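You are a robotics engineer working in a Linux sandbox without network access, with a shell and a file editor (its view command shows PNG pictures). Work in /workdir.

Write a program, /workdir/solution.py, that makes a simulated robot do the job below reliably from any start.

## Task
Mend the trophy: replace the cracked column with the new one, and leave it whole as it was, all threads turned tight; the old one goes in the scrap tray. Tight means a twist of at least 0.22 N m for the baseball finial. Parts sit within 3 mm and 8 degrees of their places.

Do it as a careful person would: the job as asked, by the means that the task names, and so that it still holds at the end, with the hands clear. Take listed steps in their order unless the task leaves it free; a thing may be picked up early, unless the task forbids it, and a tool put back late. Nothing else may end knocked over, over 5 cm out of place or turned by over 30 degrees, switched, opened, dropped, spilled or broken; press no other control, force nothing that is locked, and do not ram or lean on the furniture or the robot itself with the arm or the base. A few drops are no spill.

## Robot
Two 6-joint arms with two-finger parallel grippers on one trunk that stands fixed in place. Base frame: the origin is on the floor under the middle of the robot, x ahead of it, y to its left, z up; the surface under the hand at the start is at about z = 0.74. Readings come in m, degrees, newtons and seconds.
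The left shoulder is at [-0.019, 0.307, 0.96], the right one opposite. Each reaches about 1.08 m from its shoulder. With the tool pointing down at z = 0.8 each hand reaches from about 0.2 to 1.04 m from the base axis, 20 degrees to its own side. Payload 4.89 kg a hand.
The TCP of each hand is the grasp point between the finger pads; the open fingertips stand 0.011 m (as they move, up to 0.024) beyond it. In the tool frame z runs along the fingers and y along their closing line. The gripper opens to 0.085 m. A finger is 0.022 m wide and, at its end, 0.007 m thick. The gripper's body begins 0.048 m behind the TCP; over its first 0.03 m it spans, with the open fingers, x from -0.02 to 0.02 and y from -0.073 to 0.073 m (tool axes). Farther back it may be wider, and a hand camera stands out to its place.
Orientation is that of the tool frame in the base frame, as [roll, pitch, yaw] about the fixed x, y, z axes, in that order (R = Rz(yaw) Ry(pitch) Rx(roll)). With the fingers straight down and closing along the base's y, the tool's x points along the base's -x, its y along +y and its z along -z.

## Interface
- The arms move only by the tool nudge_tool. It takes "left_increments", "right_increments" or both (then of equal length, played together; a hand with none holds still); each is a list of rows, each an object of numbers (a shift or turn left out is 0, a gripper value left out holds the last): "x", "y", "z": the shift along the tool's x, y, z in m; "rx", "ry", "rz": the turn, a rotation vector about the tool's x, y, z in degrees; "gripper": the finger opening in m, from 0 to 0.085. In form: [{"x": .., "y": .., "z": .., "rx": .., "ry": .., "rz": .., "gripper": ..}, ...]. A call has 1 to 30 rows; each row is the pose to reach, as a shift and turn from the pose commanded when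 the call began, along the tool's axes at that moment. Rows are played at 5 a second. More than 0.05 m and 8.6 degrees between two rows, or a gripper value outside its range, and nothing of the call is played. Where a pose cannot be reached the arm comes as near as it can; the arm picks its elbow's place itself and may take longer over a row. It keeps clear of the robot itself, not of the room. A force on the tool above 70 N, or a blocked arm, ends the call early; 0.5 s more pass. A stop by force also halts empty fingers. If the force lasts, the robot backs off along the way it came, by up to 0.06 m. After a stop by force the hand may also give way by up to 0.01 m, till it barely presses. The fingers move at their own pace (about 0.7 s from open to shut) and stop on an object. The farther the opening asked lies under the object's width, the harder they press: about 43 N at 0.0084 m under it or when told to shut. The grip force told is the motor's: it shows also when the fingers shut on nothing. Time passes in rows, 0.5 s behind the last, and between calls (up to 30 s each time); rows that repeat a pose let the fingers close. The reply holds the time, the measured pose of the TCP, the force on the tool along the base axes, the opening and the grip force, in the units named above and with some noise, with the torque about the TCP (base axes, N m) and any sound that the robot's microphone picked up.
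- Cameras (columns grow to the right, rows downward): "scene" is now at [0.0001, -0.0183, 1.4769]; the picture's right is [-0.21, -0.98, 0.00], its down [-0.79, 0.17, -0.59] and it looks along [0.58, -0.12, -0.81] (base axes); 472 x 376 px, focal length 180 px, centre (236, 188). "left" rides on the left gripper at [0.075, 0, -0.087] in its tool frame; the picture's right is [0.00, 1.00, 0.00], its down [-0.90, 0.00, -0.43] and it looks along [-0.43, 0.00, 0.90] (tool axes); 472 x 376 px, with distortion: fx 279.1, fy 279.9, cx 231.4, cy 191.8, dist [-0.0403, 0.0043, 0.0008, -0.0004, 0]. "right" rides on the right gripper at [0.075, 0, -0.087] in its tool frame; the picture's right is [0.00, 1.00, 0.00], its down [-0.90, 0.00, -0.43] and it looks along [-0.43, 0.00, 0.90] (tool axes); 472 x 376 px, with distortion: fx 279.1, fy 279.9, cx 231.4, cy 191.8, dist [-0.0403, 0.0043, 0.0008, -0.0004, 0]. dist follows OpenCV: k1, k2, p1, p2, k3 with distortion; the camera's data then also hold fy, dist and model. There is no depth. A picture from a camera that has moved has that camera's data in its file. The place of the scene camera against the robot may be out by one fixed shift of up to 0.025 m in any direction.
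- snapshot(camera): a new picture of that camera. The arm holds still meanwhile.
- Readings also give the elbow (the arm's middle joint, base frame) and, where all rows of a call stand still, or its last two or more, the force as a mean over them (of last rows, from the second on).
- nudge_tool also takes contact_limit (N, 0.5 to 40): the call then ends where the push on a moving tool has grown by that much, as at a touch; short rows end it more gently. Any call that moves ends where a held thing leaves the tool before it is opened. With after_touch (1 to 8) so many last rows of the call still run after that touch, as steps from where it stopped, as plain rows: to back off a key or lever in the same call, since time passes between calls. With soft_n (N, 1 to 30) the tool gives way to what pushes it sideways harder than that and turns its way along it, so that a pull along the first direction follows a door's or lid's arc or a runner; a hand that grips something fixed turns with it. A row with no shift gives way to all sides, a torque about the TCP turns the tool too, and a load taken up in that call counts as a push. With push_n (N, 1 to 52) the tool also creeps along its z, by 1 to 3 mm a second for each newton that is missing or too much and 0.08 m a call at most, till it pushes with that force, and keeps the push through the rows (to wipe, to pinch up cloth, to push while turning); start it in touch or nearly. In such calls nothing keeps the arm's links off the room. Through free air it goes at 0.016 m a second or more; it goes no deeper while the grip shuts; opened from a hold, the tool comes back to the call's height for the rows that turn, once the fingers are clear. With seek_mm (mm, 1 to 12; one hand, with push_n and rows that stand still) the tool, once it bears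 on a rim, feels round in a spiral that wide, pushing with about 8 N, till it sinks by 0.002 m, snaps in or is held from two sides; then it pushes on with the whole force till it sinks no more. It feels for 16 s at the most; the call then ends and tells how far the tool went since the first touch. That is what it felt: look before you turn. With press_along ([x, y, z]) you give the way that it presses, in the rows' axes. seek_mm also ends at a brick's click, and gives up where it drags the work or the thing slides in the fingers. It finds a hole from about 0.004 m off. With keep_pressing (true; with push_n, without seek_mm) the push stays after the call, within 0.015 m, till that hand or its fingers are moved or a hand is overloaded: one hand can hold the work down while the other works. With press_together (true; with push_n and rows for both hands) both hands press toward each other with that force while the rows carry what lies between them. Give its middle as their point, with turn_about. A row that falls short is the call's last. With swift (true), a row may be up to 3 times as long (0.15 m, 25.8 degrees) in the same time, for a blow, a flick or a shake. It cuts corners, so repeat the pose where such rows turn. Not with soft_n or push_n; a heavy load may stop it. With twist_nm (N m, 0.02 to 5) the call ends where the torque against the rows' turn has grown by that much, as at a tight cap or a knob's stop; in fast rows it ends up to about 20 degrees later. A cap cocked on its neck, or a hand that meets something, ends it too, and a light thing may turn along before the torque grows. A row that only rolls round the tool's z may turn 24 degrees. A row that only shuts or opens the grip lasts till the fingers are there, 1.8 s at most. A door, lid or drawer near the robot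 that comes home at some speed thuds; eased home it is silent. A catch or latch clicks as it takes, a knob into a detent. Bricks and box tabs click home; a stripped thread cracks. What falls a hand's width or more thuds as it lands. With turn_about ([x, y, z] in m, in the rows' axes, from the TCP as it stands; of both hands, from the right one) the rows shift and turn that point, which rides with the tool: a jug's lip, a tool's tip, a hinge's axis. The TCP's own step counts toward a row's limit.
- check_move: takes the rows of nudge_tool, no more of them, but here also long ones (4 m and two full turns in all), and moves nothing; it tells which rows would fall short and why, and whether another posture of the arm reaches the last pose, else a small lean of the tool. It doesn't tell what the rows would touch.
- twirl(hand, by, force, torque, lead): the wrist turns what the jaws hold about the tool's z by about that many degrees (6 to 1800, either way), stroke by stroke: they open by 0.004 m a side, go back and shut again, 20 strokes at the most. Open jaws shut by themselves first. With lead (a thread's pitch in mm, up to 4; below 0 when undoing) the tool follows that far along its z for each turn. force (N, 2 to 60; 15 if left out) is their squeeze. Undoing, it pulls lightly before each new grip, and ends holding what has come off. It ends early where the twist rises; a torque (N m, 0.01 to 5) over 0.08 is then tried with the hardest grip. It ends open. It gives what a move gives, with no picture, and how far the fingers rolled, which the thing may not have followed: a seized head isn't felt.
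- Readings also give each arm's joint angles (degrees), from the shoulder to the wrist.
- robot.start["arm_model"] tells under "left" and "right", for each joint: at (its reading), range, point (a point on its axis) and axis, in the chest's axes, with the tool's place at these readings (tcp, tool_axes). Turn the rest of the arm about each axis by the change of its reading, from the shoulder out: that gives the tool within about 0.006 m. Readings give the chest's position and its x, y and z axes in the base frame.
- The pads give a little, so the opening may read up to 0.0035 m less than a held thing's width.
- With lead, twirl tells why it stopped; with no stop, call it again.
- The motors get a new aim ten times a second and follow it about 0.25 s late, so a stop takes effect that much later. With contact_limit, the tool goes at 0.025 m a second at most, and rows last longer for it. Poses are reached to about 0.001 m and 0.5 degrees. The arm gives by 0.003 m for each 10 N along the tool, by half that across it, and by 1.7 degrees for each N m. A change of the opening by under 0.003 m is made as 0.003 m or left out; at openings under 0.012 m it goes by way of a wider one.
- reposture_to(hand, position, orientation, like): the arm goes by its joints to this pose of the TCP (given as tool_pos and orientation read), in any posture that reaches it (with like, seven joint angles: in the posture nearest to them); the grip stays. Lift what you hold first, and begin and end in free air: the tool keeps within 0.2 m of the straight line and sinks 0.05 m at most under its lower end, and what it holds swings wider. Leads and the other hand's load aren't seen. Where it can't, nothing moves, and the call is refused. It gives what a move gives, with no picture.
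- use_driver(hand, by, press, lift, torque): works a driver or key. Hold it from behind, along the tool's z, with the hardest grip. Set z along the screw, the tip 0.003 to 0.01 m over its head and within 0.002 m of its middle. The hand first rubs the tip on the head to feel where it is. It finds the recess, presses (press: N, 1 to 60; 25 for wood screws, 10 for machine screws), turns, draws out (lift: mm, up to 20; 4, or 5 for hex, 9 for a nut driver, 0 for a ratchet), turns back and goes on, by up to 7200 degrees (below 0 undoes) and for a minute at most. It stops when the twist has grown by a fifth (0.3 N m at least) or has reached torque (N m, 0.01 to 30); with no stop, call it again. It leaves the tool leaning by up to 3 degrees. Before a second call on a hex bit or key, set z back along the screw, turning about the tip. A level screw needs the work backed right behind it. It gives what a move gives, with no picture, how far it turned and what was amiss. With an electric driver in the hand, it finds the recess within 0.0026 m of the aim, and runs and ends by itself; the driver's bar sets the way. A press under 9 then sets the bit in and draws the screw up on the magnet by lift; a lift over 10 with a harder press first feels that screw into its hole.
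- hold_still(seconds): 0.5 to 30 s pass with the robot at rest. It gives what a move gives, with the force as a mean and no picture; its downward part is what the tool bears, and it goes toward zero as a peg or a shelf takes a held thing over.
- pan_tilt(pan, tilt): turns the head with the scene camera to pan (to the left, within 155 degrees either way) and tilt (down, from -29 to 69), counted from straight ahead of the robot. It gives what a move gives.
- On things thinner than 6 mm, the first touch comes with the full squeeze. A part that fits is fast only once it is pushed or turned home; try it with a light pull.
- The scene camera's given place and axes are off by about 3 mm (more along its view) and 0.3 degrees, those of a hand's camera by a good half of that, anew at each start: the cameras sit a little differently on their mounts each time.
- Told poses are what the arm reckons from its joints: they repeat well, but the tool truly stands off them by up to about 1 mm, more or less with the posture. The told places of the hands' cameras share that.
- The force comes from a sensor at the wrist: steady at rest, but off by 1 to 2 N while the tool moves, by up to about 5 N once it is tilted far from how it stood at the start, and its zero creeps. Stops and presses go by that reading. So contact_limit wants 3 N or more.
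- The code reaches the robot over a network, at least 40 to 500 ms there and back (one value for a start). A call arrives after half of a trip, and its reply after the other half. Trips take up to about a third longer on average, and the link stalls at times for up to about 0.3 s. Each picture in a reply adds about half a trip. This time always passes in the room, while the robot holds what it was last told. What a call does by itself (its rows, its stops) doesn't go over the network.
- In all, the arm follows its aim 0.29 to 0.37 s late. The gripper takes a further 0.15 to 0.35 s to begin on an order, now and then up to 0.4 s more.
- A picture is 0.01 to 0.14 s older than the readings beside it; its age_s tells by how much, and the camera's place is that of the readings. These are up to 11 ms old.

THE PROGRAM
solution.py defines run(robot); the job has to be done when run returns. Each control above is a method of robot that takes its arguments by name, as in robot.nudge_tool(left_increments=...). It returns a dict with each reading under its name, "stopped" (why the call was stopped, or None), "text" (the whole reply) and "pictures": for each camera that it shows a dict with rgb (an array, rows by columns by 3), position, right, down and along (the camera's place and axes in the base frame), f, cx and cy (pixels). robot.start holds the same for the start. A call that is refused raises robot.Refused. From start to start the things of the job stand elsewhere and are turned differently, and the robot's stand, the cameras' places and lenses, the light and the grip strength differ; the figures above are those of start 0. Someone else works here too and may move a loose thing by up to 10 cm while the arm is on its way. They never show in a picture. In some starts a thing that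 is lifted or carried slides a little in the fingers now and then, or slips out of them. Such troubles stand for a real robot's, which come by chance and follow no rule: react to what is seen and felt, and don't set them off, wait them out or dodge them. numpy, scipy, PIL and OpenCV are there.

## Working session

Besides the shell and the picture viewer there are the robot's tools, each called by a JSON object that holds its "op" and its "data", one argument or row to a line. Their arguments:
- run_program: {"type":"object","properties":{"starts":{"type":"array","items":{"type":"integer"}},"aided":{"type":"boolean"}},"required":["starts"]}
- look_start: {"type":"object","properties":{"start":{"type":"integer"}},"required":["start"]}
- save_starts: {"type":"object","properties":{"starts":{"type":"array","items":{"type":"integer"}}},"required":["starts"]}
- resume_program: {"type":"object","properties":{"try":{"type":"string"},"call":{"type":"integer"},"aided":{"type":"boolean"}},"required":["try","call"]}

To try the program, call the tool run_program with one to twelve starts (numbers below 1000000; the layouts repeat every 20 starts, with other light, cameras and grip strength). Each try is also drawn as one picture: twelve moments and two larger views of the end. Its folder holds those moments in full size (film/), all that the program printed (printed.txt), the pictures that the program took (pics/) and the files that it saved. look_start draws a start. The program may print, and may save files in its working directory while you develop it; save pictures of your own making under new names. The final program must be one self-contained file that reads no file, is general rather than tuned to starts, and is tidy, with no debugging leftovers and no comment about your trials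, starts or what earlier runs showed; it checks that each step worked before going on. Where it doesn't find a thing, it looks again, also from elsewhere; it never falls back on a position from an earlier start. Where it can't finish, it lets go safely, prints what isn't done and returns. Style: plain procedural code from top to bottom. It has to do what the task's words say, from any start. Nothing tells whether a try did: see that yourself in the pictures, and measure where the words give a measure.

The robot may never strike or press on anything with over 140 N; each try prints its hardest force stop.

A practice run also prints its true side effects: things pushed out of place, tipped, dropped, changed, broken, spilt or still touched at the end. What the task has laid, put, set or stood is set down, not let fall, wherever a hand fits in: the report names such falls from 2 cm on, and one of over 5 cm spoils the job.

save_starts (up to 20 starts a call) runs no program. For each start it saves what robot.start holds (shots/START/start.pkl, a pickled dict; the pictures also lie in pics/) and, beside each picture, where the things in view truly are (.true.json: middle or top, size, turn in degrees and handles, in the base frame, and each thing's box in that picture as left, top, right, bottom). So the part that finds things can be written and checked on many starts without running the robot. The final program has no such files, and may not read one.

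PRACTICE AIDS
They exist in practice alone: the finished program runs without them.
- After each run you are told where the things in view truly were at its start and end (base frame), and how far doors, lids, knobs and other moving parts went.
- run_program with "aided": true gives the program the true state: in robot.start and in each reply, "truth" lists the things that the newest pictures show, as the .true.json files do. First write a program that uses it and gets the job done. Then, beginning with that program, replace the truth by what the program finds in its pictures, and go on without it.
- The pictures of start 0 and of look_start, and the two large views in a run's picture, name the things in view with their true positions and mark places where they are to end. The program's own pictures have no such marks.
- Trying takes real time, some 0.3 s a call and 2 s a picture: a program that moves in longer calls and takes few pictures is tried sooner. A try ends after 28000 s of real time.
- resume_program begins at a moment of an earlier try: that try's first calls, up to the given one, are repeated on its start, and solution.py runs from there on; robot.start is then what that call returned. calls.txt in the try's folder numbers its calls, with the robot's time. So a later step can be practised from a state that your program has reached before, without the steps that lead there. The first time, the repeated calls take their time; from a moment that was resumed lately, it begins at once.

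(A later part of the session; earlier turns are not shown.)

View /workdir/my/all_scene.png

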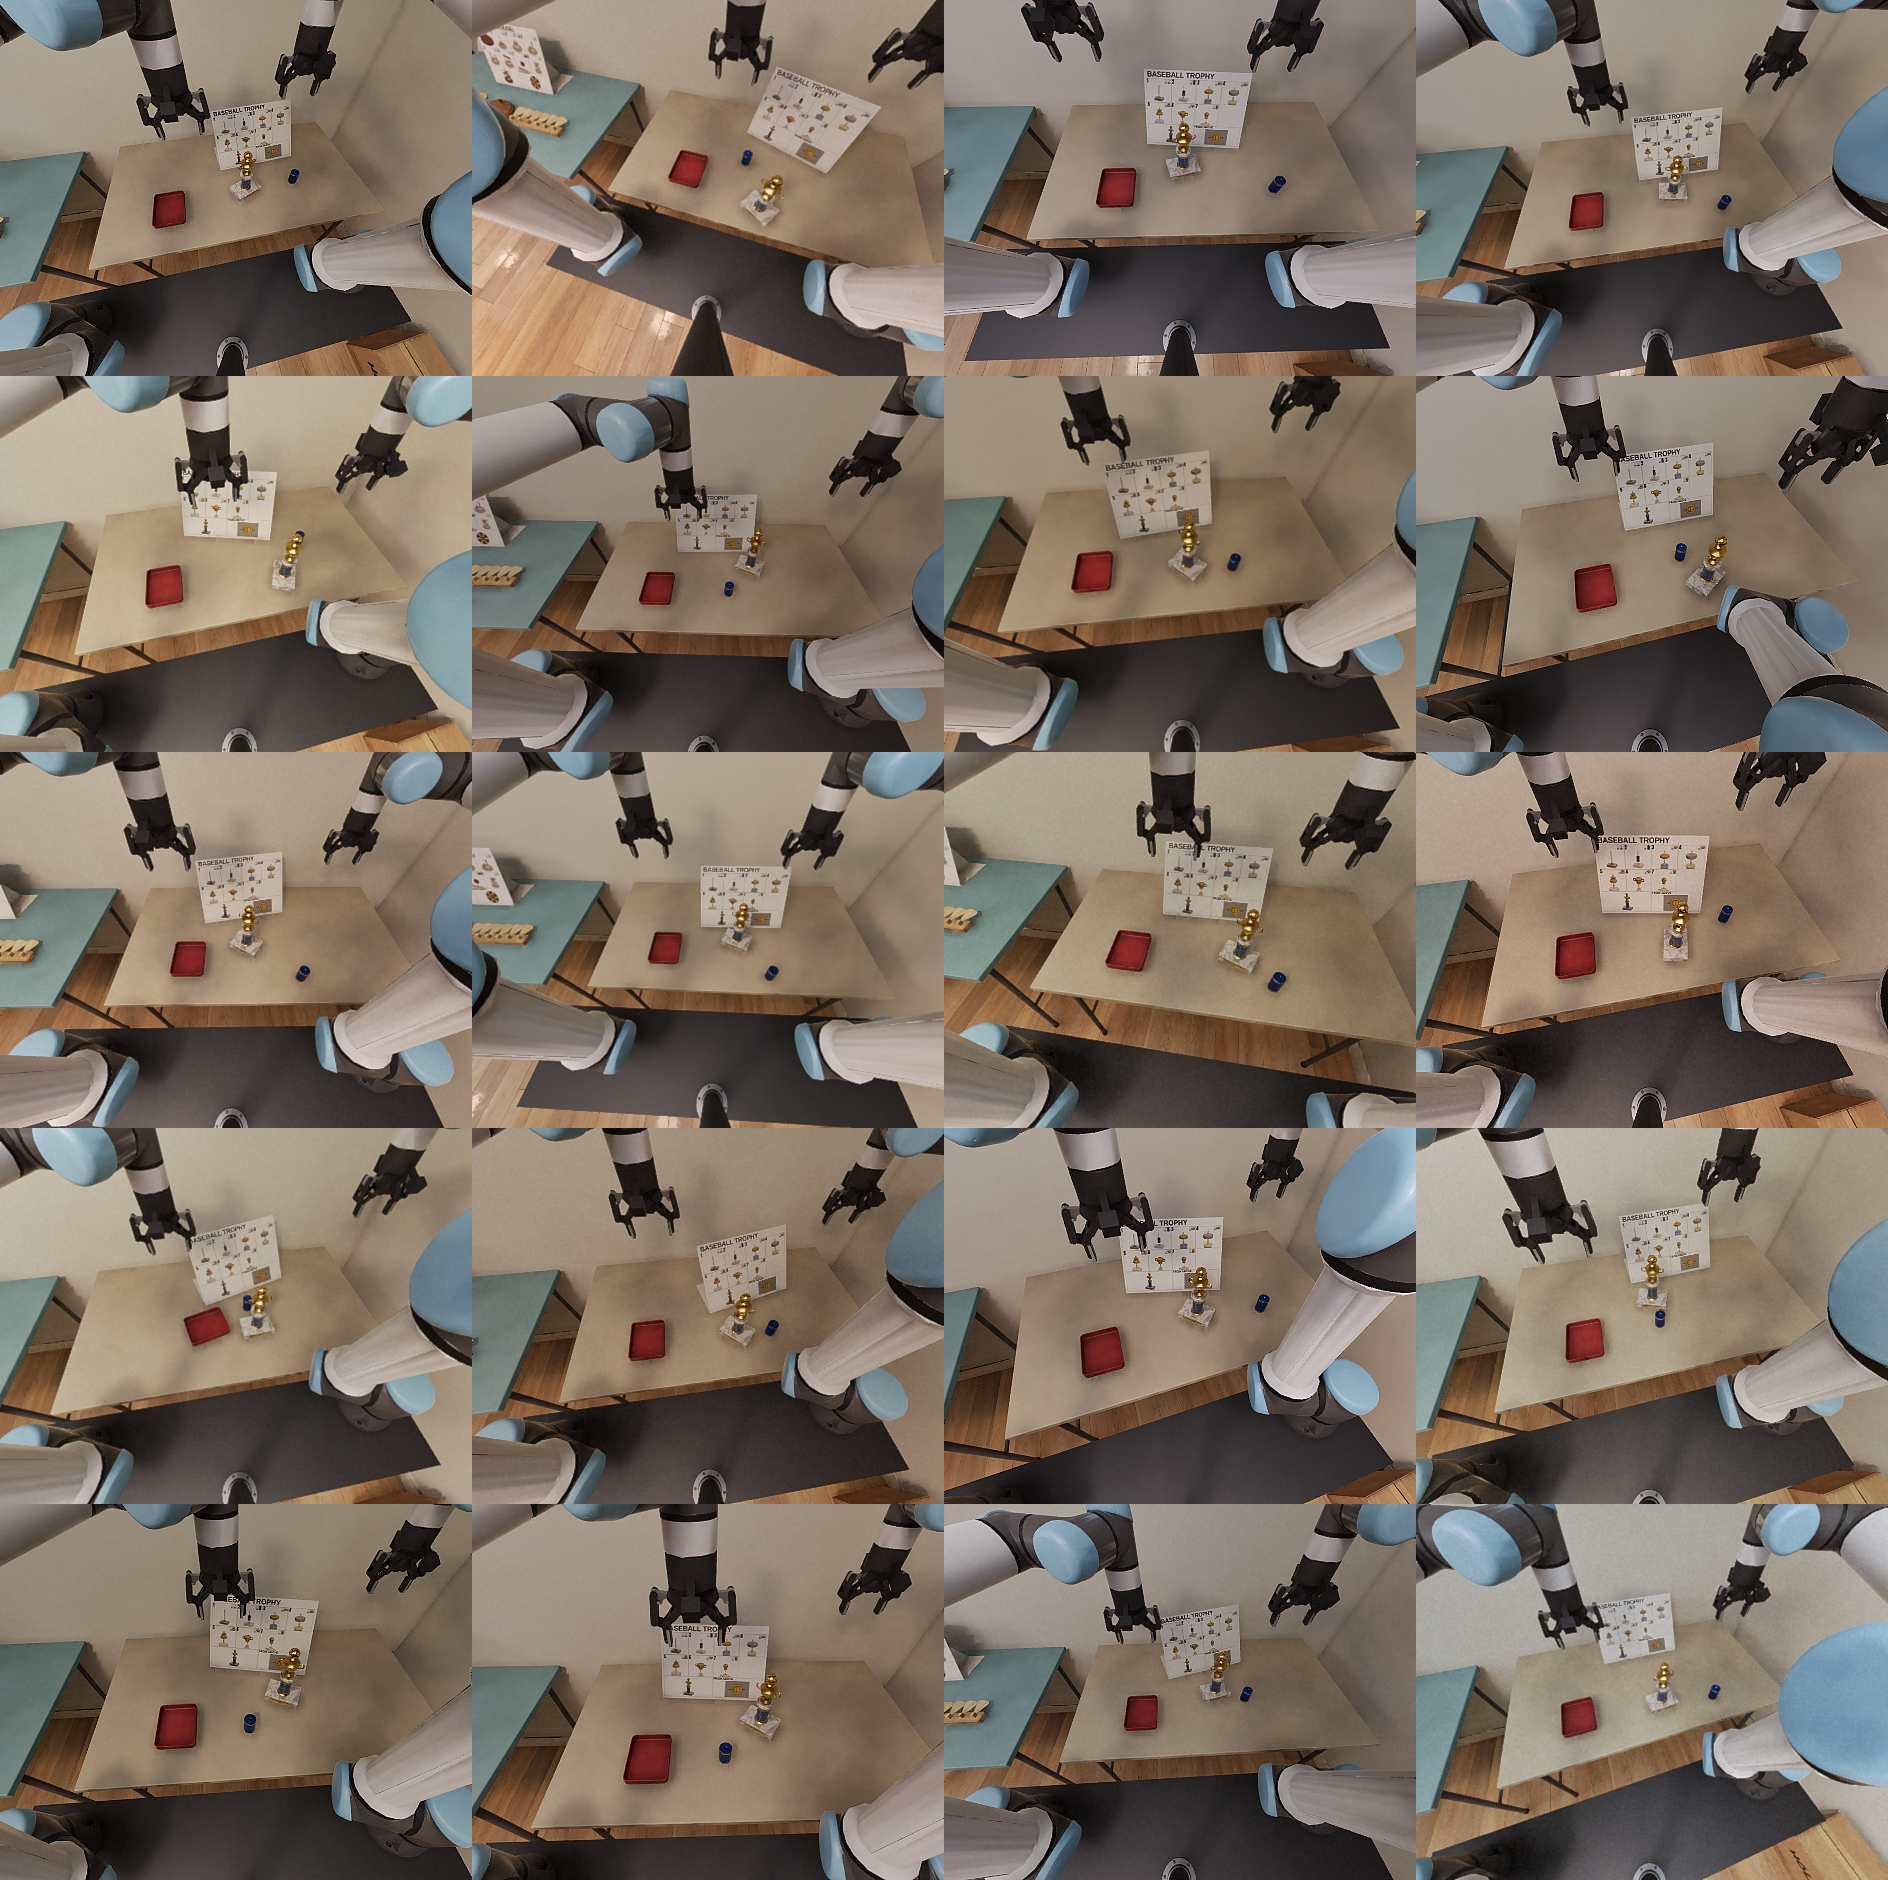

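View /workdir/my/all_right.png

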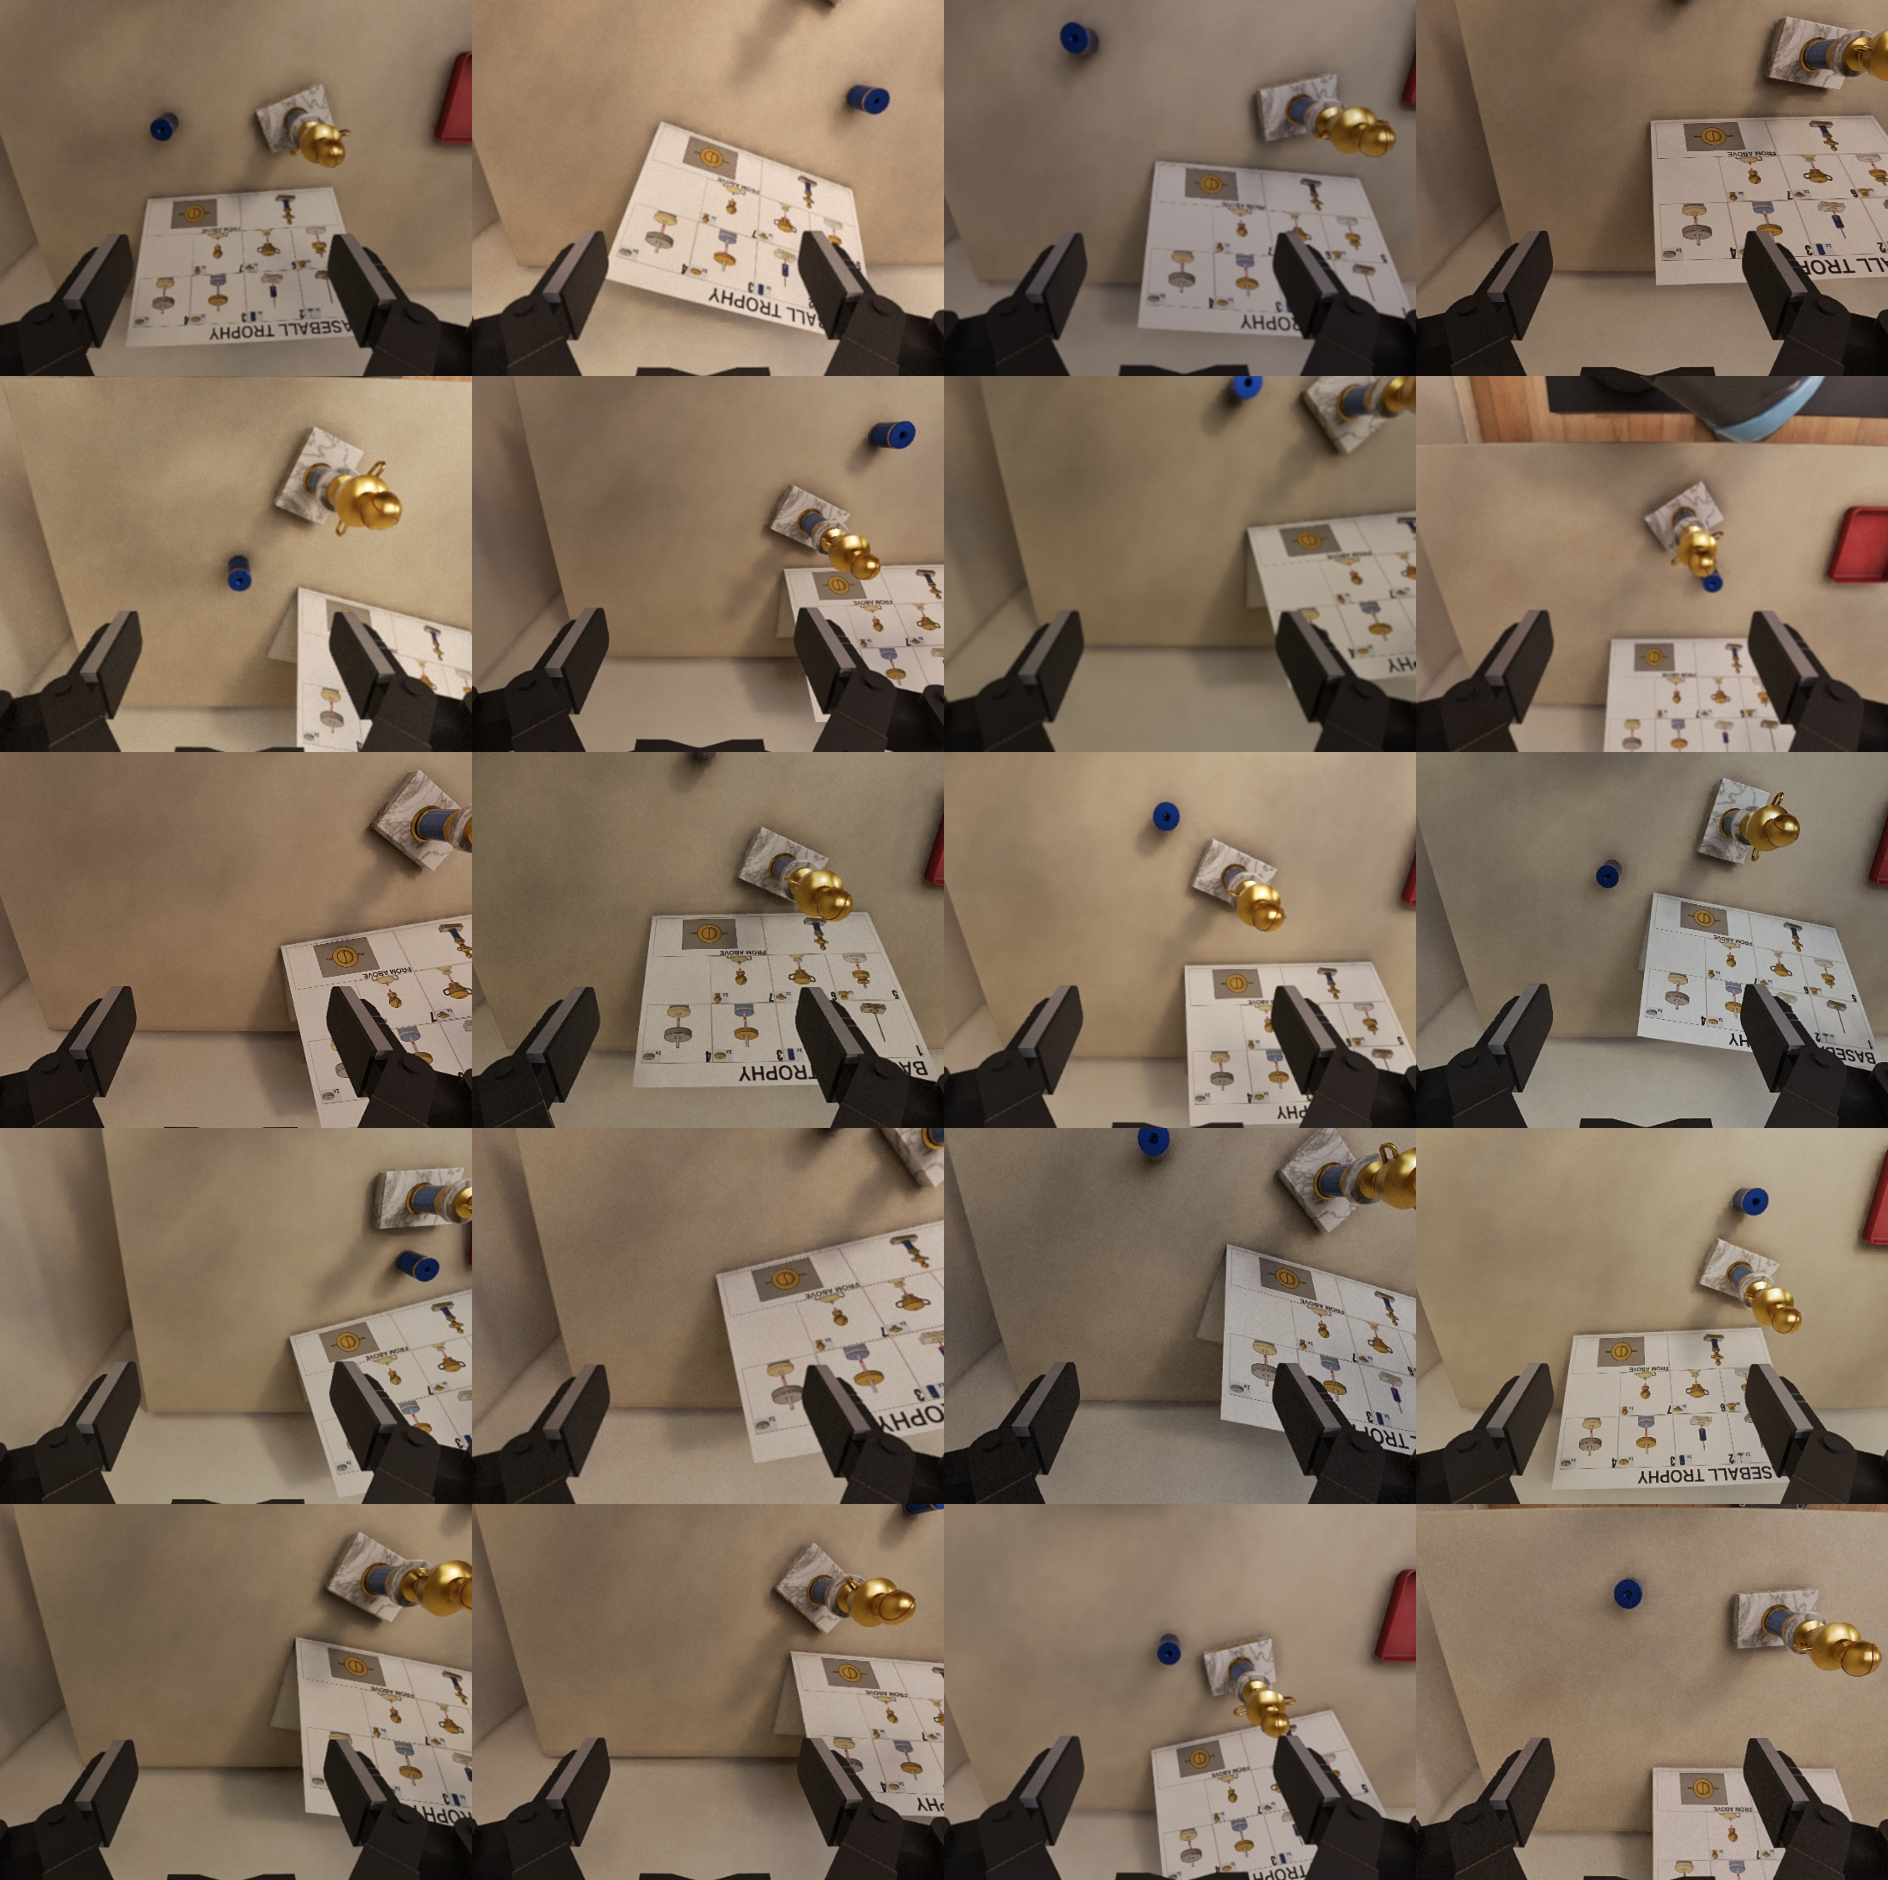

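```bash
cd /workdir; cat > lib0.py <<'EOF'
import numpy as np, cv2, pickle
from scipy.spatial.transform import Rotation as Rot

class S: pass
G=S()
def note(r):
    G.last=r
    return r
def meas(hand):
    r=G.last
    return np.array(r[hand+'_tool_pos'],float), Rot.from_euler('xyz',r[hand+'_orientation'],degrees=True).as_matrix()
def down(yaw, pitch=0):
    # yaw 0: start orientation
    R0=np.diag([-1.,1,-1])
    return Rot.from_euler('z',yaw,degrees=True).as_matrix()@Rot.from_euler('y',-pitch,degrees=True).as_matrix()@R0
def rows_to(p0,R0,p1,R1,step=0.04,astep=8,grip=None):
    rv=Rot.from_matrix(R0.T@R1).as_rotvec(degrees=True)
    d=R0.T@(p1-p0)
    n=int(max(1,np.ceil(np.linalg.norm(d)/step),np.ceil(np.linalg.norm(rv)/astep)))
    rows=[]
    for i in range(1,n+1):
        t=i/n
        row=dict(zip(['x','y','z','rx','ry','rz'],[float(v) for v in list(d*t)+list(rv*t)]))
        if grip is not None: row['gripper']=grip
        rows.append(row)
    return rows
def init(robot):
    G.robot=robot; G.last=robot.start
    G.cmd={h:meas(h) for h in ('left','right')}
    G.n=0
def move(hand,p,R=None,step=0.04,astep=8,grip=None,hold=0,**kw):
    p0,R0=G.cmd[hand]
    p=np.array(p,float)
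    if R is None: R=R0
    rows=rows_to(p0,R0,p,R,step,astep,grip)
    if len(rows)+hold>30:
        t=0.5
        rv=Rot.from_matrix(R0.T@R).as_rotvec()
        move(hand,p0+(p-p0)*t,R0@Rot.from_rotvec(rv*t).as_matrix(),step,astep,grip,**kw)
        return move(hand,p,R,step,astep,grip,hold,**kw)
    rows+=[rows[-1]]*hold
    r=note(G.robot.nudge_tool(**{hand+'_increments':rows},**kw))
    G.cmd[hand]=(p,R)
    pm,Rm=meas(hand)
    print('move',hand,p.round(4),'->',pm,'ang',np.degrees(Rot.from_matrix(R.T@Rm).magnitude()).round(2),'F',r[hand+'_force'],'T',r[hand+'_wrist_torque'],'w',r[hand+'_gripper_width'],r[hand+'_grip_force'],'stop',r['stopped'],'t',r['clock'],list(r.get('pictures',{})))
    if r['stopped']:
        G.cmd[hand]=(pm,Rm); print(r['text'])
    return r
def snap(cam,name):
    r=G.robot.snapshot(camera=cam)
    pic=r['pictures'][cam]
    pickle.dump((pic,r.get('truth')),open(f'{name}.pkl','wb'))
    return r
CAMP=np.array([0.075,0,-0.087])
def look_pose(target,dist,yaw,elev):
    # camera looks at target from distance dist, heading yaw, looking down by elev
    R=down(yaw,90-elev-25.5)
    al=R@np.array([-0.43,0,0.903])
    c=np.array(target)-al*dist
    return c-R@CAMP,R
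EOF
cat > explore1.py <<'EOF'
def run(robot):
    init(robot)
    print([k for k in robot.start])
    print([a for a in dir(robot) if not a.startswith('_')])
    T=np.array([0.503,-0.18,0.87])
    move('left',[0.4,0.3,1.2])
    p,R=look_pose([0.70,-0.22,0.88],0.30,0,40)
    print(p,R)
    r=move('right',p+[0,0,0.1],R)
    print(r['text'])
    r=move('right',p,R)
    r=snap('right','leaf0')
    print(r['text'],list(r))
    for k,(dy,dz) in enumerate([(0.1,0.05),(-0.1,0.05),(0.1,-0.05),(-0.1,-0.05)]):
        p,R=look_pose([0.72+dz*0.4,-0.22+dy,0.88+dz],0.22,0,55)
        move('right',p+[0,0,0.02],R)
        snap('right',f'leaf{k+1}')
    move('right',[0.35,-0.3,1.1],down(0))
    p,R=look_pose([0.503,-0.18,0.88],0.24,20,30)
    move('right',p,R)
    snap('right','side0')
    p,R=look_pose([0.503,-0.18,0.94],0.17,20,15)
    move('right',p,R)
    snap('right','side1')
    p,R=look_pose([0.503,-0.18,0.84],0.19,20,15)
    move('right',p,R)
    snap('right','side2')
EOF
cat lib0.py explore1.py > solution.py
```

```text
(no output)
```

{"op": "run_program", "data": {
  "starts": [0],
  "aided": true
}}

```text
start 0: the program ran to its end; ended at 23 s after 19 calls; force stops 0; side effects: none; picture: runs/002_start0/film.png
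truly, at the start (base frame, m): trophy base middle [0.503, -0.18, 0.849], turned -67.0 degrees; new column middle [0.511, -0.433, 0.775], turned 19.0 degrees; column ring middle [0.503, -0.18, 0.853], turned -67.0 degrees; marble disc middle [0.503, -0.18, 0.866], turned -67.0 degrees; cup riser middle [0.503, -0.18, 0.886], turned -67.0 degrees; trophy urn middle [0.503, -0.18, 0.923], turned -67.0 degrees; baseball finial middle [0.503, -0.18, 0.971], turned -67.0 degrees; cracked column middle [0.503, -0.18, 0.812], turned -67.0 degrees; scrap top [0.46, 0.19, 0.744], turned -90.0 degrees
truly, at the end (base frame, m): trophy base middle [0.503, -0.18, 0.849], turned -67.0 degrees; new column middle [0.511, -0.433, 0.775], turned 19.0 degrees; column ring middle [0.503, -0.18, 0.853], turned -67.0 degrees; marble disc middle [0.503, -0.18, 0.866], turned -67.0 degrees; cup riser middle [0.503, -0.18, 0.886], turned -67.0 degrees; trophy urn middle [0.503, -0.18, 0.923], turned -67.0 degrees; baseball finial middle [0.503, -0.18, 0.971], turned -67.0 degrees; cracked column middle [0.503, -0.18, 0.812], turned -67.0 degrees; scrap top [0.46, 0.19, 0.744], turned -90.0 degrees; trophy leaflet middle [0.766, -0.281, 0.873], turned -86.0 degrees; scrap tray middle [0.46, 0.19, 0.755], turned -90.0 degrees
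46     -0.22        1.02494844] [[-0.90996127  0.          0.41469324]
 [ 0.          1.          0.        ]
 [-0.41469324  0.         -0.90996127]]
move right [ 0.5746 -0.22    1.1249] -> [ 0.574  -0.2202  1.125 ] ang 0.43 F [-0.6, -0.6, 0.5] T [0.08, -0.03, 0.05] w 0.0853 0.1 stop None t 4.1 []
clock: 4.1
left_tool_pos: [0.3997, 0.3003, 1.2005]
left_orientation: [180.0, 0.0, -180.0]
left_force: [0.6, -0.4, 0.3]
left_wrist_torque: [0.06, 0.08, 0.01]
left_gripper_width: 0.0853
left_grip_force: 0.1
left_joint angles: [-2.4, -20.5, 0.0, 98.0, 77.6, 90.0, -2.4]
left_elbow: [-0.088, 0.4071, 1.3579]
right_tool_pos: [0.574, -0.2202, 1.125]
right_orientation: [-179.9, 24.1, 179.9]
right_force: [-0.6, -0.6, 0.5]
right_wrist_torque: [0.08, -0.03, 0.05]
right_gripper_width: 0.0853
right_grip_force: 0.1
right_joint angles: [8.9, -4.7, 0.0, 106.1, 125.2, 93.7, 8.2]
right_elbow: [0.025, -0.4179, 1.384]
right joints allow a turn about the tool's z of: [160.0, -180.0]
chest position: [0.0001, -0.0001, 0.96]
chest axes: [[1.0, 0.0, 0.0], [0.0, 1.0, 0.0], [0.0, 0.0, 1.0]]
head pan, tilt: [-12.0, 53.8]
move right [ 0.5746 -0.22    1.0249] -> [ 0.5739 -0.2198  1.0254] ang 0.28 F [-0.4, -0.8, 0.0] T [0.1, -0.04, 0.04] w 0.0853 0.1 stop None t 5.5 []
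taken ['stopped', 'text', 'taken', 'truth', 'pictures']
move right [ 0.7022 -0.12    1.0569] -> [ 0.7018 -0.1195  1.0568] ang 0.22 F [-0.2, 0.5, -0.1] T [-0.08, -0.03, -0.03] w 0.0853 0.2 stop None t 7.7 []
move right [ 0.7022 -0.32    1.0569] -> [ 0.7014 -0.3199  1.0569] ang 0.26 F [-0.1, -0.5, -0.2] T [0.08, 0.0, 0.02] w 0.0853 0.0 stop None t 9.9 []
move right [ 0.6622 -0.12    0.9569] -> [ 0.6621 -0.1197  0.9571] ang 0.24 F [-0.4, -0.4, 0.6] T [0.06, -0.04, 0.02] w 0.0853 0.1 stop None t 12.3 []
move right [ 0.6622 -0.32    0.9569] -> [ 0.6617 -0.3205  0.9569] ang 0.26 F [-0.6, 0.0, -0.1] T [-0.01, -0.06, -0.01] w 0.0853 0.1 stop None t 14.5 []
move right [ 0.35 -0.3   1.1 ] -> [ 0.3497 -0.3001  1.1001] ang 0.33 F [0.3, -0.1, -0.6] T [0.02, 0.05, -0.02] w 0.0853 0.1 stop None t 17.5 []
move right [ 0.4121 -0.2131  0.9709] -> [ 0.4114 -0.2129  0.971 ] ang 0.39 F [-1.0, -0.5, 0.9] T [0.02, -0.03, 0.03] w 0.0853 0.1 stop None t 19.4 []
move right [ 0.4566 -0.1969  0.9846] -> [ 0.4564 -0.1966  0.9846] ang 0.38 F [-1.2, -1.5, 0.4] T [0.13, -0.04, 0.15] w 0.0853 0.1 stop None t 20.9 []
move right [ 0.4385 -0.2035  0.8898] -> [ 0.4381 -0.2035  0.89  ] ang 0.39 F [0.1, -1.2, 0.7] T [0.09, 0.13, 0.15] w 0.0853 0.0 stop None t 22.6 []
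```

```bash
cd /workdir; ls runs/002_start0 runs/002_start0/*/ ; cat runs/002_start0/calls.txt | cut -c1-200; cat runs/002_start0/printed.txt | head -8
```

```text
runs/002_start0:
calls.txt
film
film.png
leaf0.pkl
leaf1.pkl
leaf2.pkl
leaf3.pkl
leaf4.pkl
pics
printed.txt
side0.pkl
side1.pkl
side2.pkl
solution.py

runs/002_start0/film/:
00_0s.png
01_0s.png
02_6s.png
03_6s.png
04_12s.png
05_12s.png
06_17s.png
07_17s.png
08_23s.png
09_23s.png
10_23s.png
11_23s.png

runs/002_start0/pics/:
000_left.json
000_left.png
000_right.json
000_right.png
000_scene.json
000_scene.png
005_right.json
005_right.png
007_right.json
007_right.png
009_right.json
009_right.png
012_right.json
012_right.png
014_right.json
014_right.png
018_right.json
018_right.png
020_right.json
020_right.png
023_right.json
023_right.png
1 2.2 s nudge_tool
2 4.1 s nudge_tool
3 5.5 s nudge_tool
4 5.8 s snapshot
5 7.7 s nudge_tool
6 7.9 s snapshot
7 9.9 s nudge_tool
8 10.1 s snapshot
9 12.3 s nudge_tool
10 12.6 s snapshot
11 14.5 s nudge_tool
12 14.7 s snapshot
13 17.5 s nudge_tool
14 19.4 s nudge_tool
15 19.6 s snapshot
16 20.9 s nudge_tool
17 21.1 s snapshot
18 22.6 s nudge_tool
19 23.0 s snapshot
['stopped', 'text', 'clock', 'left_tool_pos', 'left_orientation', 'left_force', 'left_wrist_torque', 'left_gripper_width', 'left_grip_force', 'left_joint angles', 'left_elbow', 'right_tool_pos', 'right_orientation', 'right_force', 'right_wrist_torque', 'right_gripper_width', 'right_grip_force', 'right_joint angles', 'right_elbow', 'chest position', 'chest axes', 'head pan, tilt', 'truth', 'pictures', 'arm_model']
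['Refused', 'start']
move left [0.4 0.3 1.2] -> [0.3995 0.3004 1.2004] ang 0.2 F [0.6, -0.3, 0.4] T [0.05, 0.08, 0.01] w 0.0853 0.1 stop None t 2.2 []
[ 0.5746     -0.22        1.02494844] [[-0.90996127  0.          0.41469324]
 [ 0.          1.          0.        ]
 [-0.41469324  0.         -0.90996127]]
move right [ 0.5746 -0.22    1.1249] -> [ 0.574  -0.2202  1.125 ] ang 0.43 F [-0.6, -0.6, 0.5] T [0.08, -0.03, 0.05] w 0.0853 0.1 stop None t 4.1 []
clock: 4.1
```

```bash
cd /workdir; cat > mont.py <<'EOF'
import sys,pickle,cv2,numpy as np
def load(f):
    if f.endswith('.pkl'):
        o=pickle.load(open(f,'rb'))
        if isinstance(o,tuple): o=o[0]
        return np.ascontiguousarray(o['rgb'][...,::-1])
    return cv2.imread(f)
def mont(files,out,cols=2,scale=2,rot=True,crop=None):
    ims=[]
    for f in files:
        im=load(f) if isinstance(f,str) else f
        if crop: im=im[crop[1]:crop[3],crop[0]:crop[2]]
        if rot: im=im[::-1,::-1]
        im=cv2.resize(im,None,fx=scale,fy=scale,interpolation=cv2.INTER_CUBIC)
        if isinstance(f,str): cv2.putText(im,f.split('/')[-1],(4,14),0,0.5,(0,255,255),1)
        ims.append(im)
    while len(ims)%cols: ims.append(ims[0]*0)
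    cv2.imwrite(out,np.vstack([np.hstack(ims[i:i+cols]) for i in range(0,len(ims),cols)]))
if __name__=='__main__':
    mont(sys.argv[5:],sys.argv[1],int(sys.argv[2]),float(sys.argv[3]),int(sys.argv[4]))
EOF
python3 mont.py my/a.png 2 2 1 runs/002_start0/leaf[1-4].pkl; python3 mont.py my/b.png 2 2 1 runs/002_start0/side?.pkl runs/002_start0/leaf0.pkl
```

```text
(no output)
```

View /workdir/my/a.png

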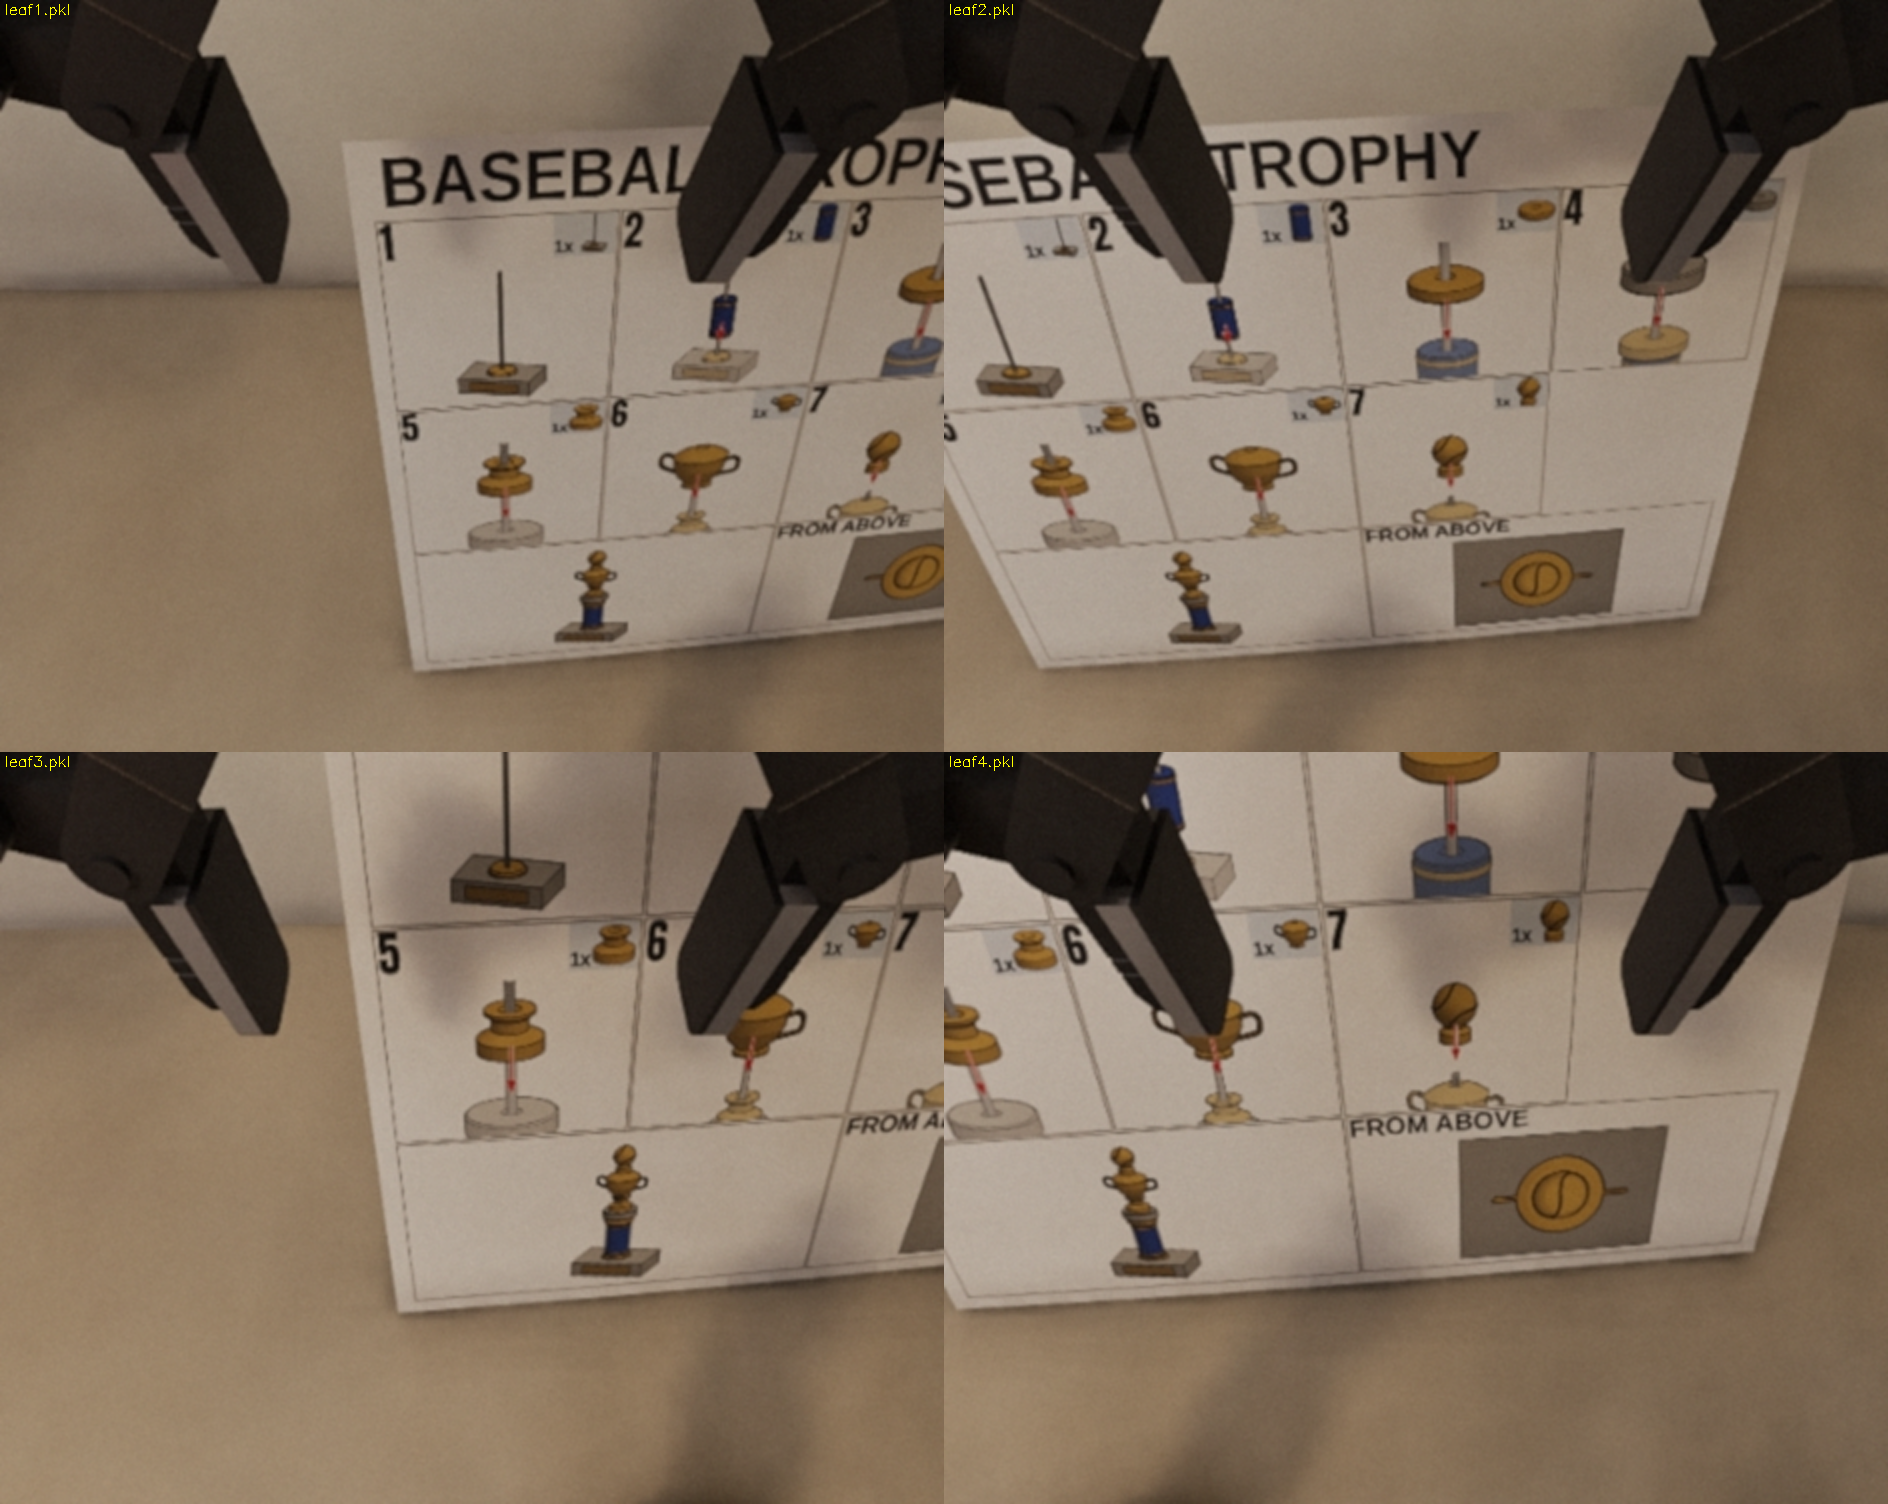

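View /workdir/my/b.png

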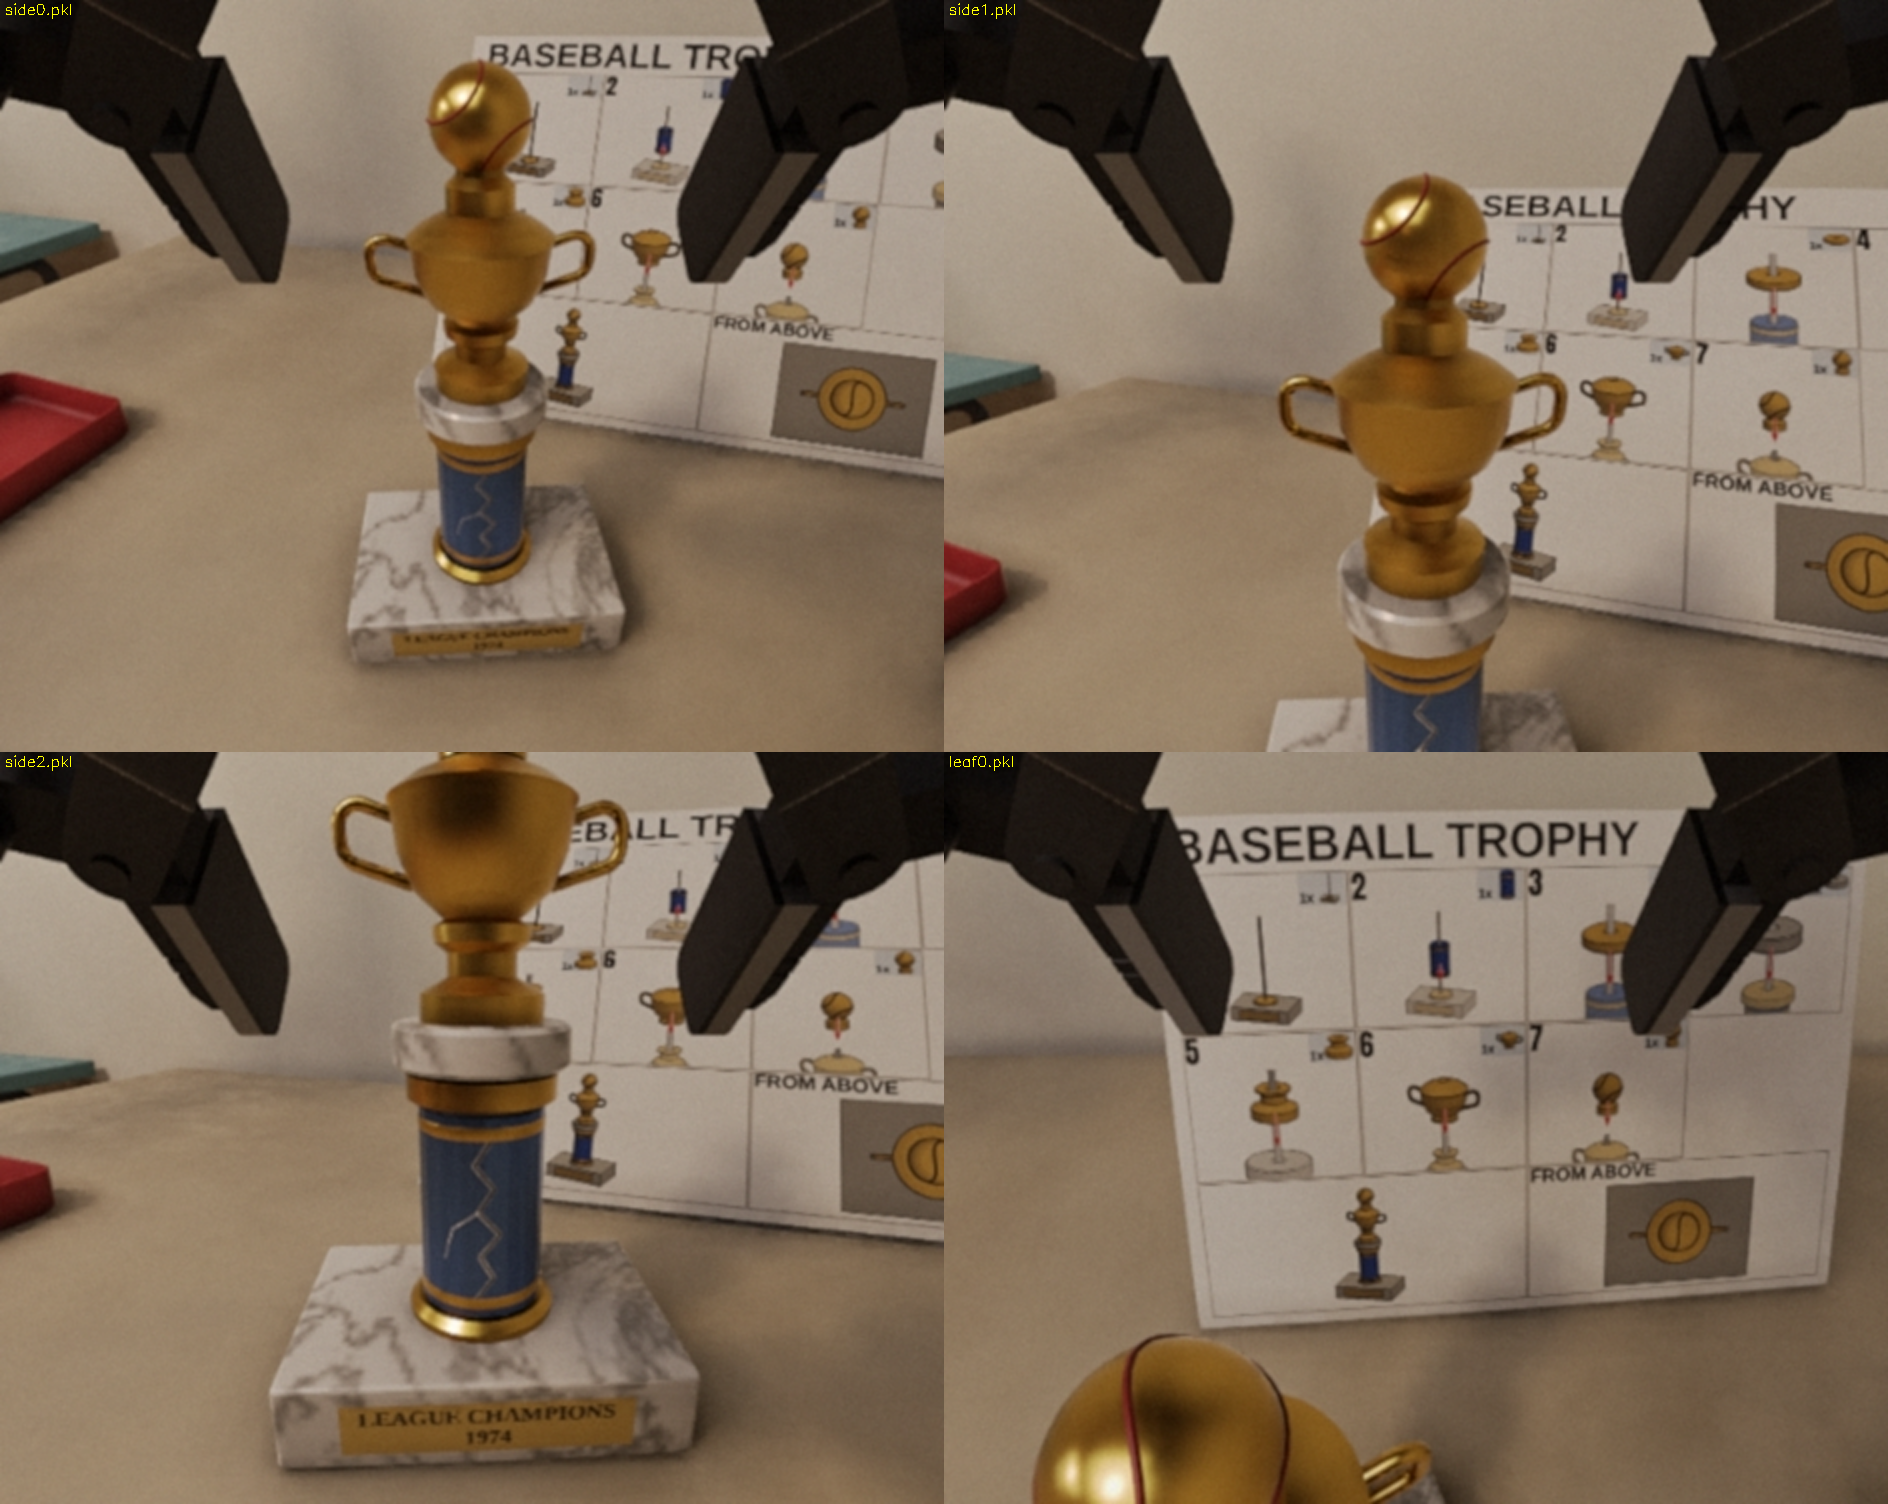

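```bash
cd /workdir; cat > explore2.py <<'EOF'
def brief(r):
    print('\n'.join(l for l in r['text'].split('\n') if not l.startswith(('chest','head','left_','right_j','right_el'))))
def tr(r):
    for t in r.get('truth',[]):
        print('    ',t['name'],t.get('centre'),t.get('yaw'),t.get('tilt'))
def run(robot):
    init(robot)
    T=np.array([0.503,-0.18,0.87])
    move('left',[0.4,0.15,1.2])
    p,R=look_pose([0.503,-0.18,0.90],0.26,-80,25)
    move('left',p+[0,0.03,0.1],R)
    move('left',p,R)
    tr(snap('left','l0'))
    move('right',[0.503,-0.18,1.06],down(0),grip=0.06)
    snap('right','r0')
    move('right',[0.503,-0.18,0.98],down(0),step=0.02)
    snap('right','r1')
    r=move('right',[0.503,-0.18,0.98],down(0),grip=0.02,hold=4)
    snap('right','r2')
    tr(snap('left','l1'))
    for k in range(3):
        r=note(robot.twirl(hand='right',by=-360,force=30,lead=-1))
        brief(r); print(list(r))
        tr(snap('left',f'l{k+2}'))
EOF
cat lib0.py explore2.py > solution.py
```

```text
(no output)
```

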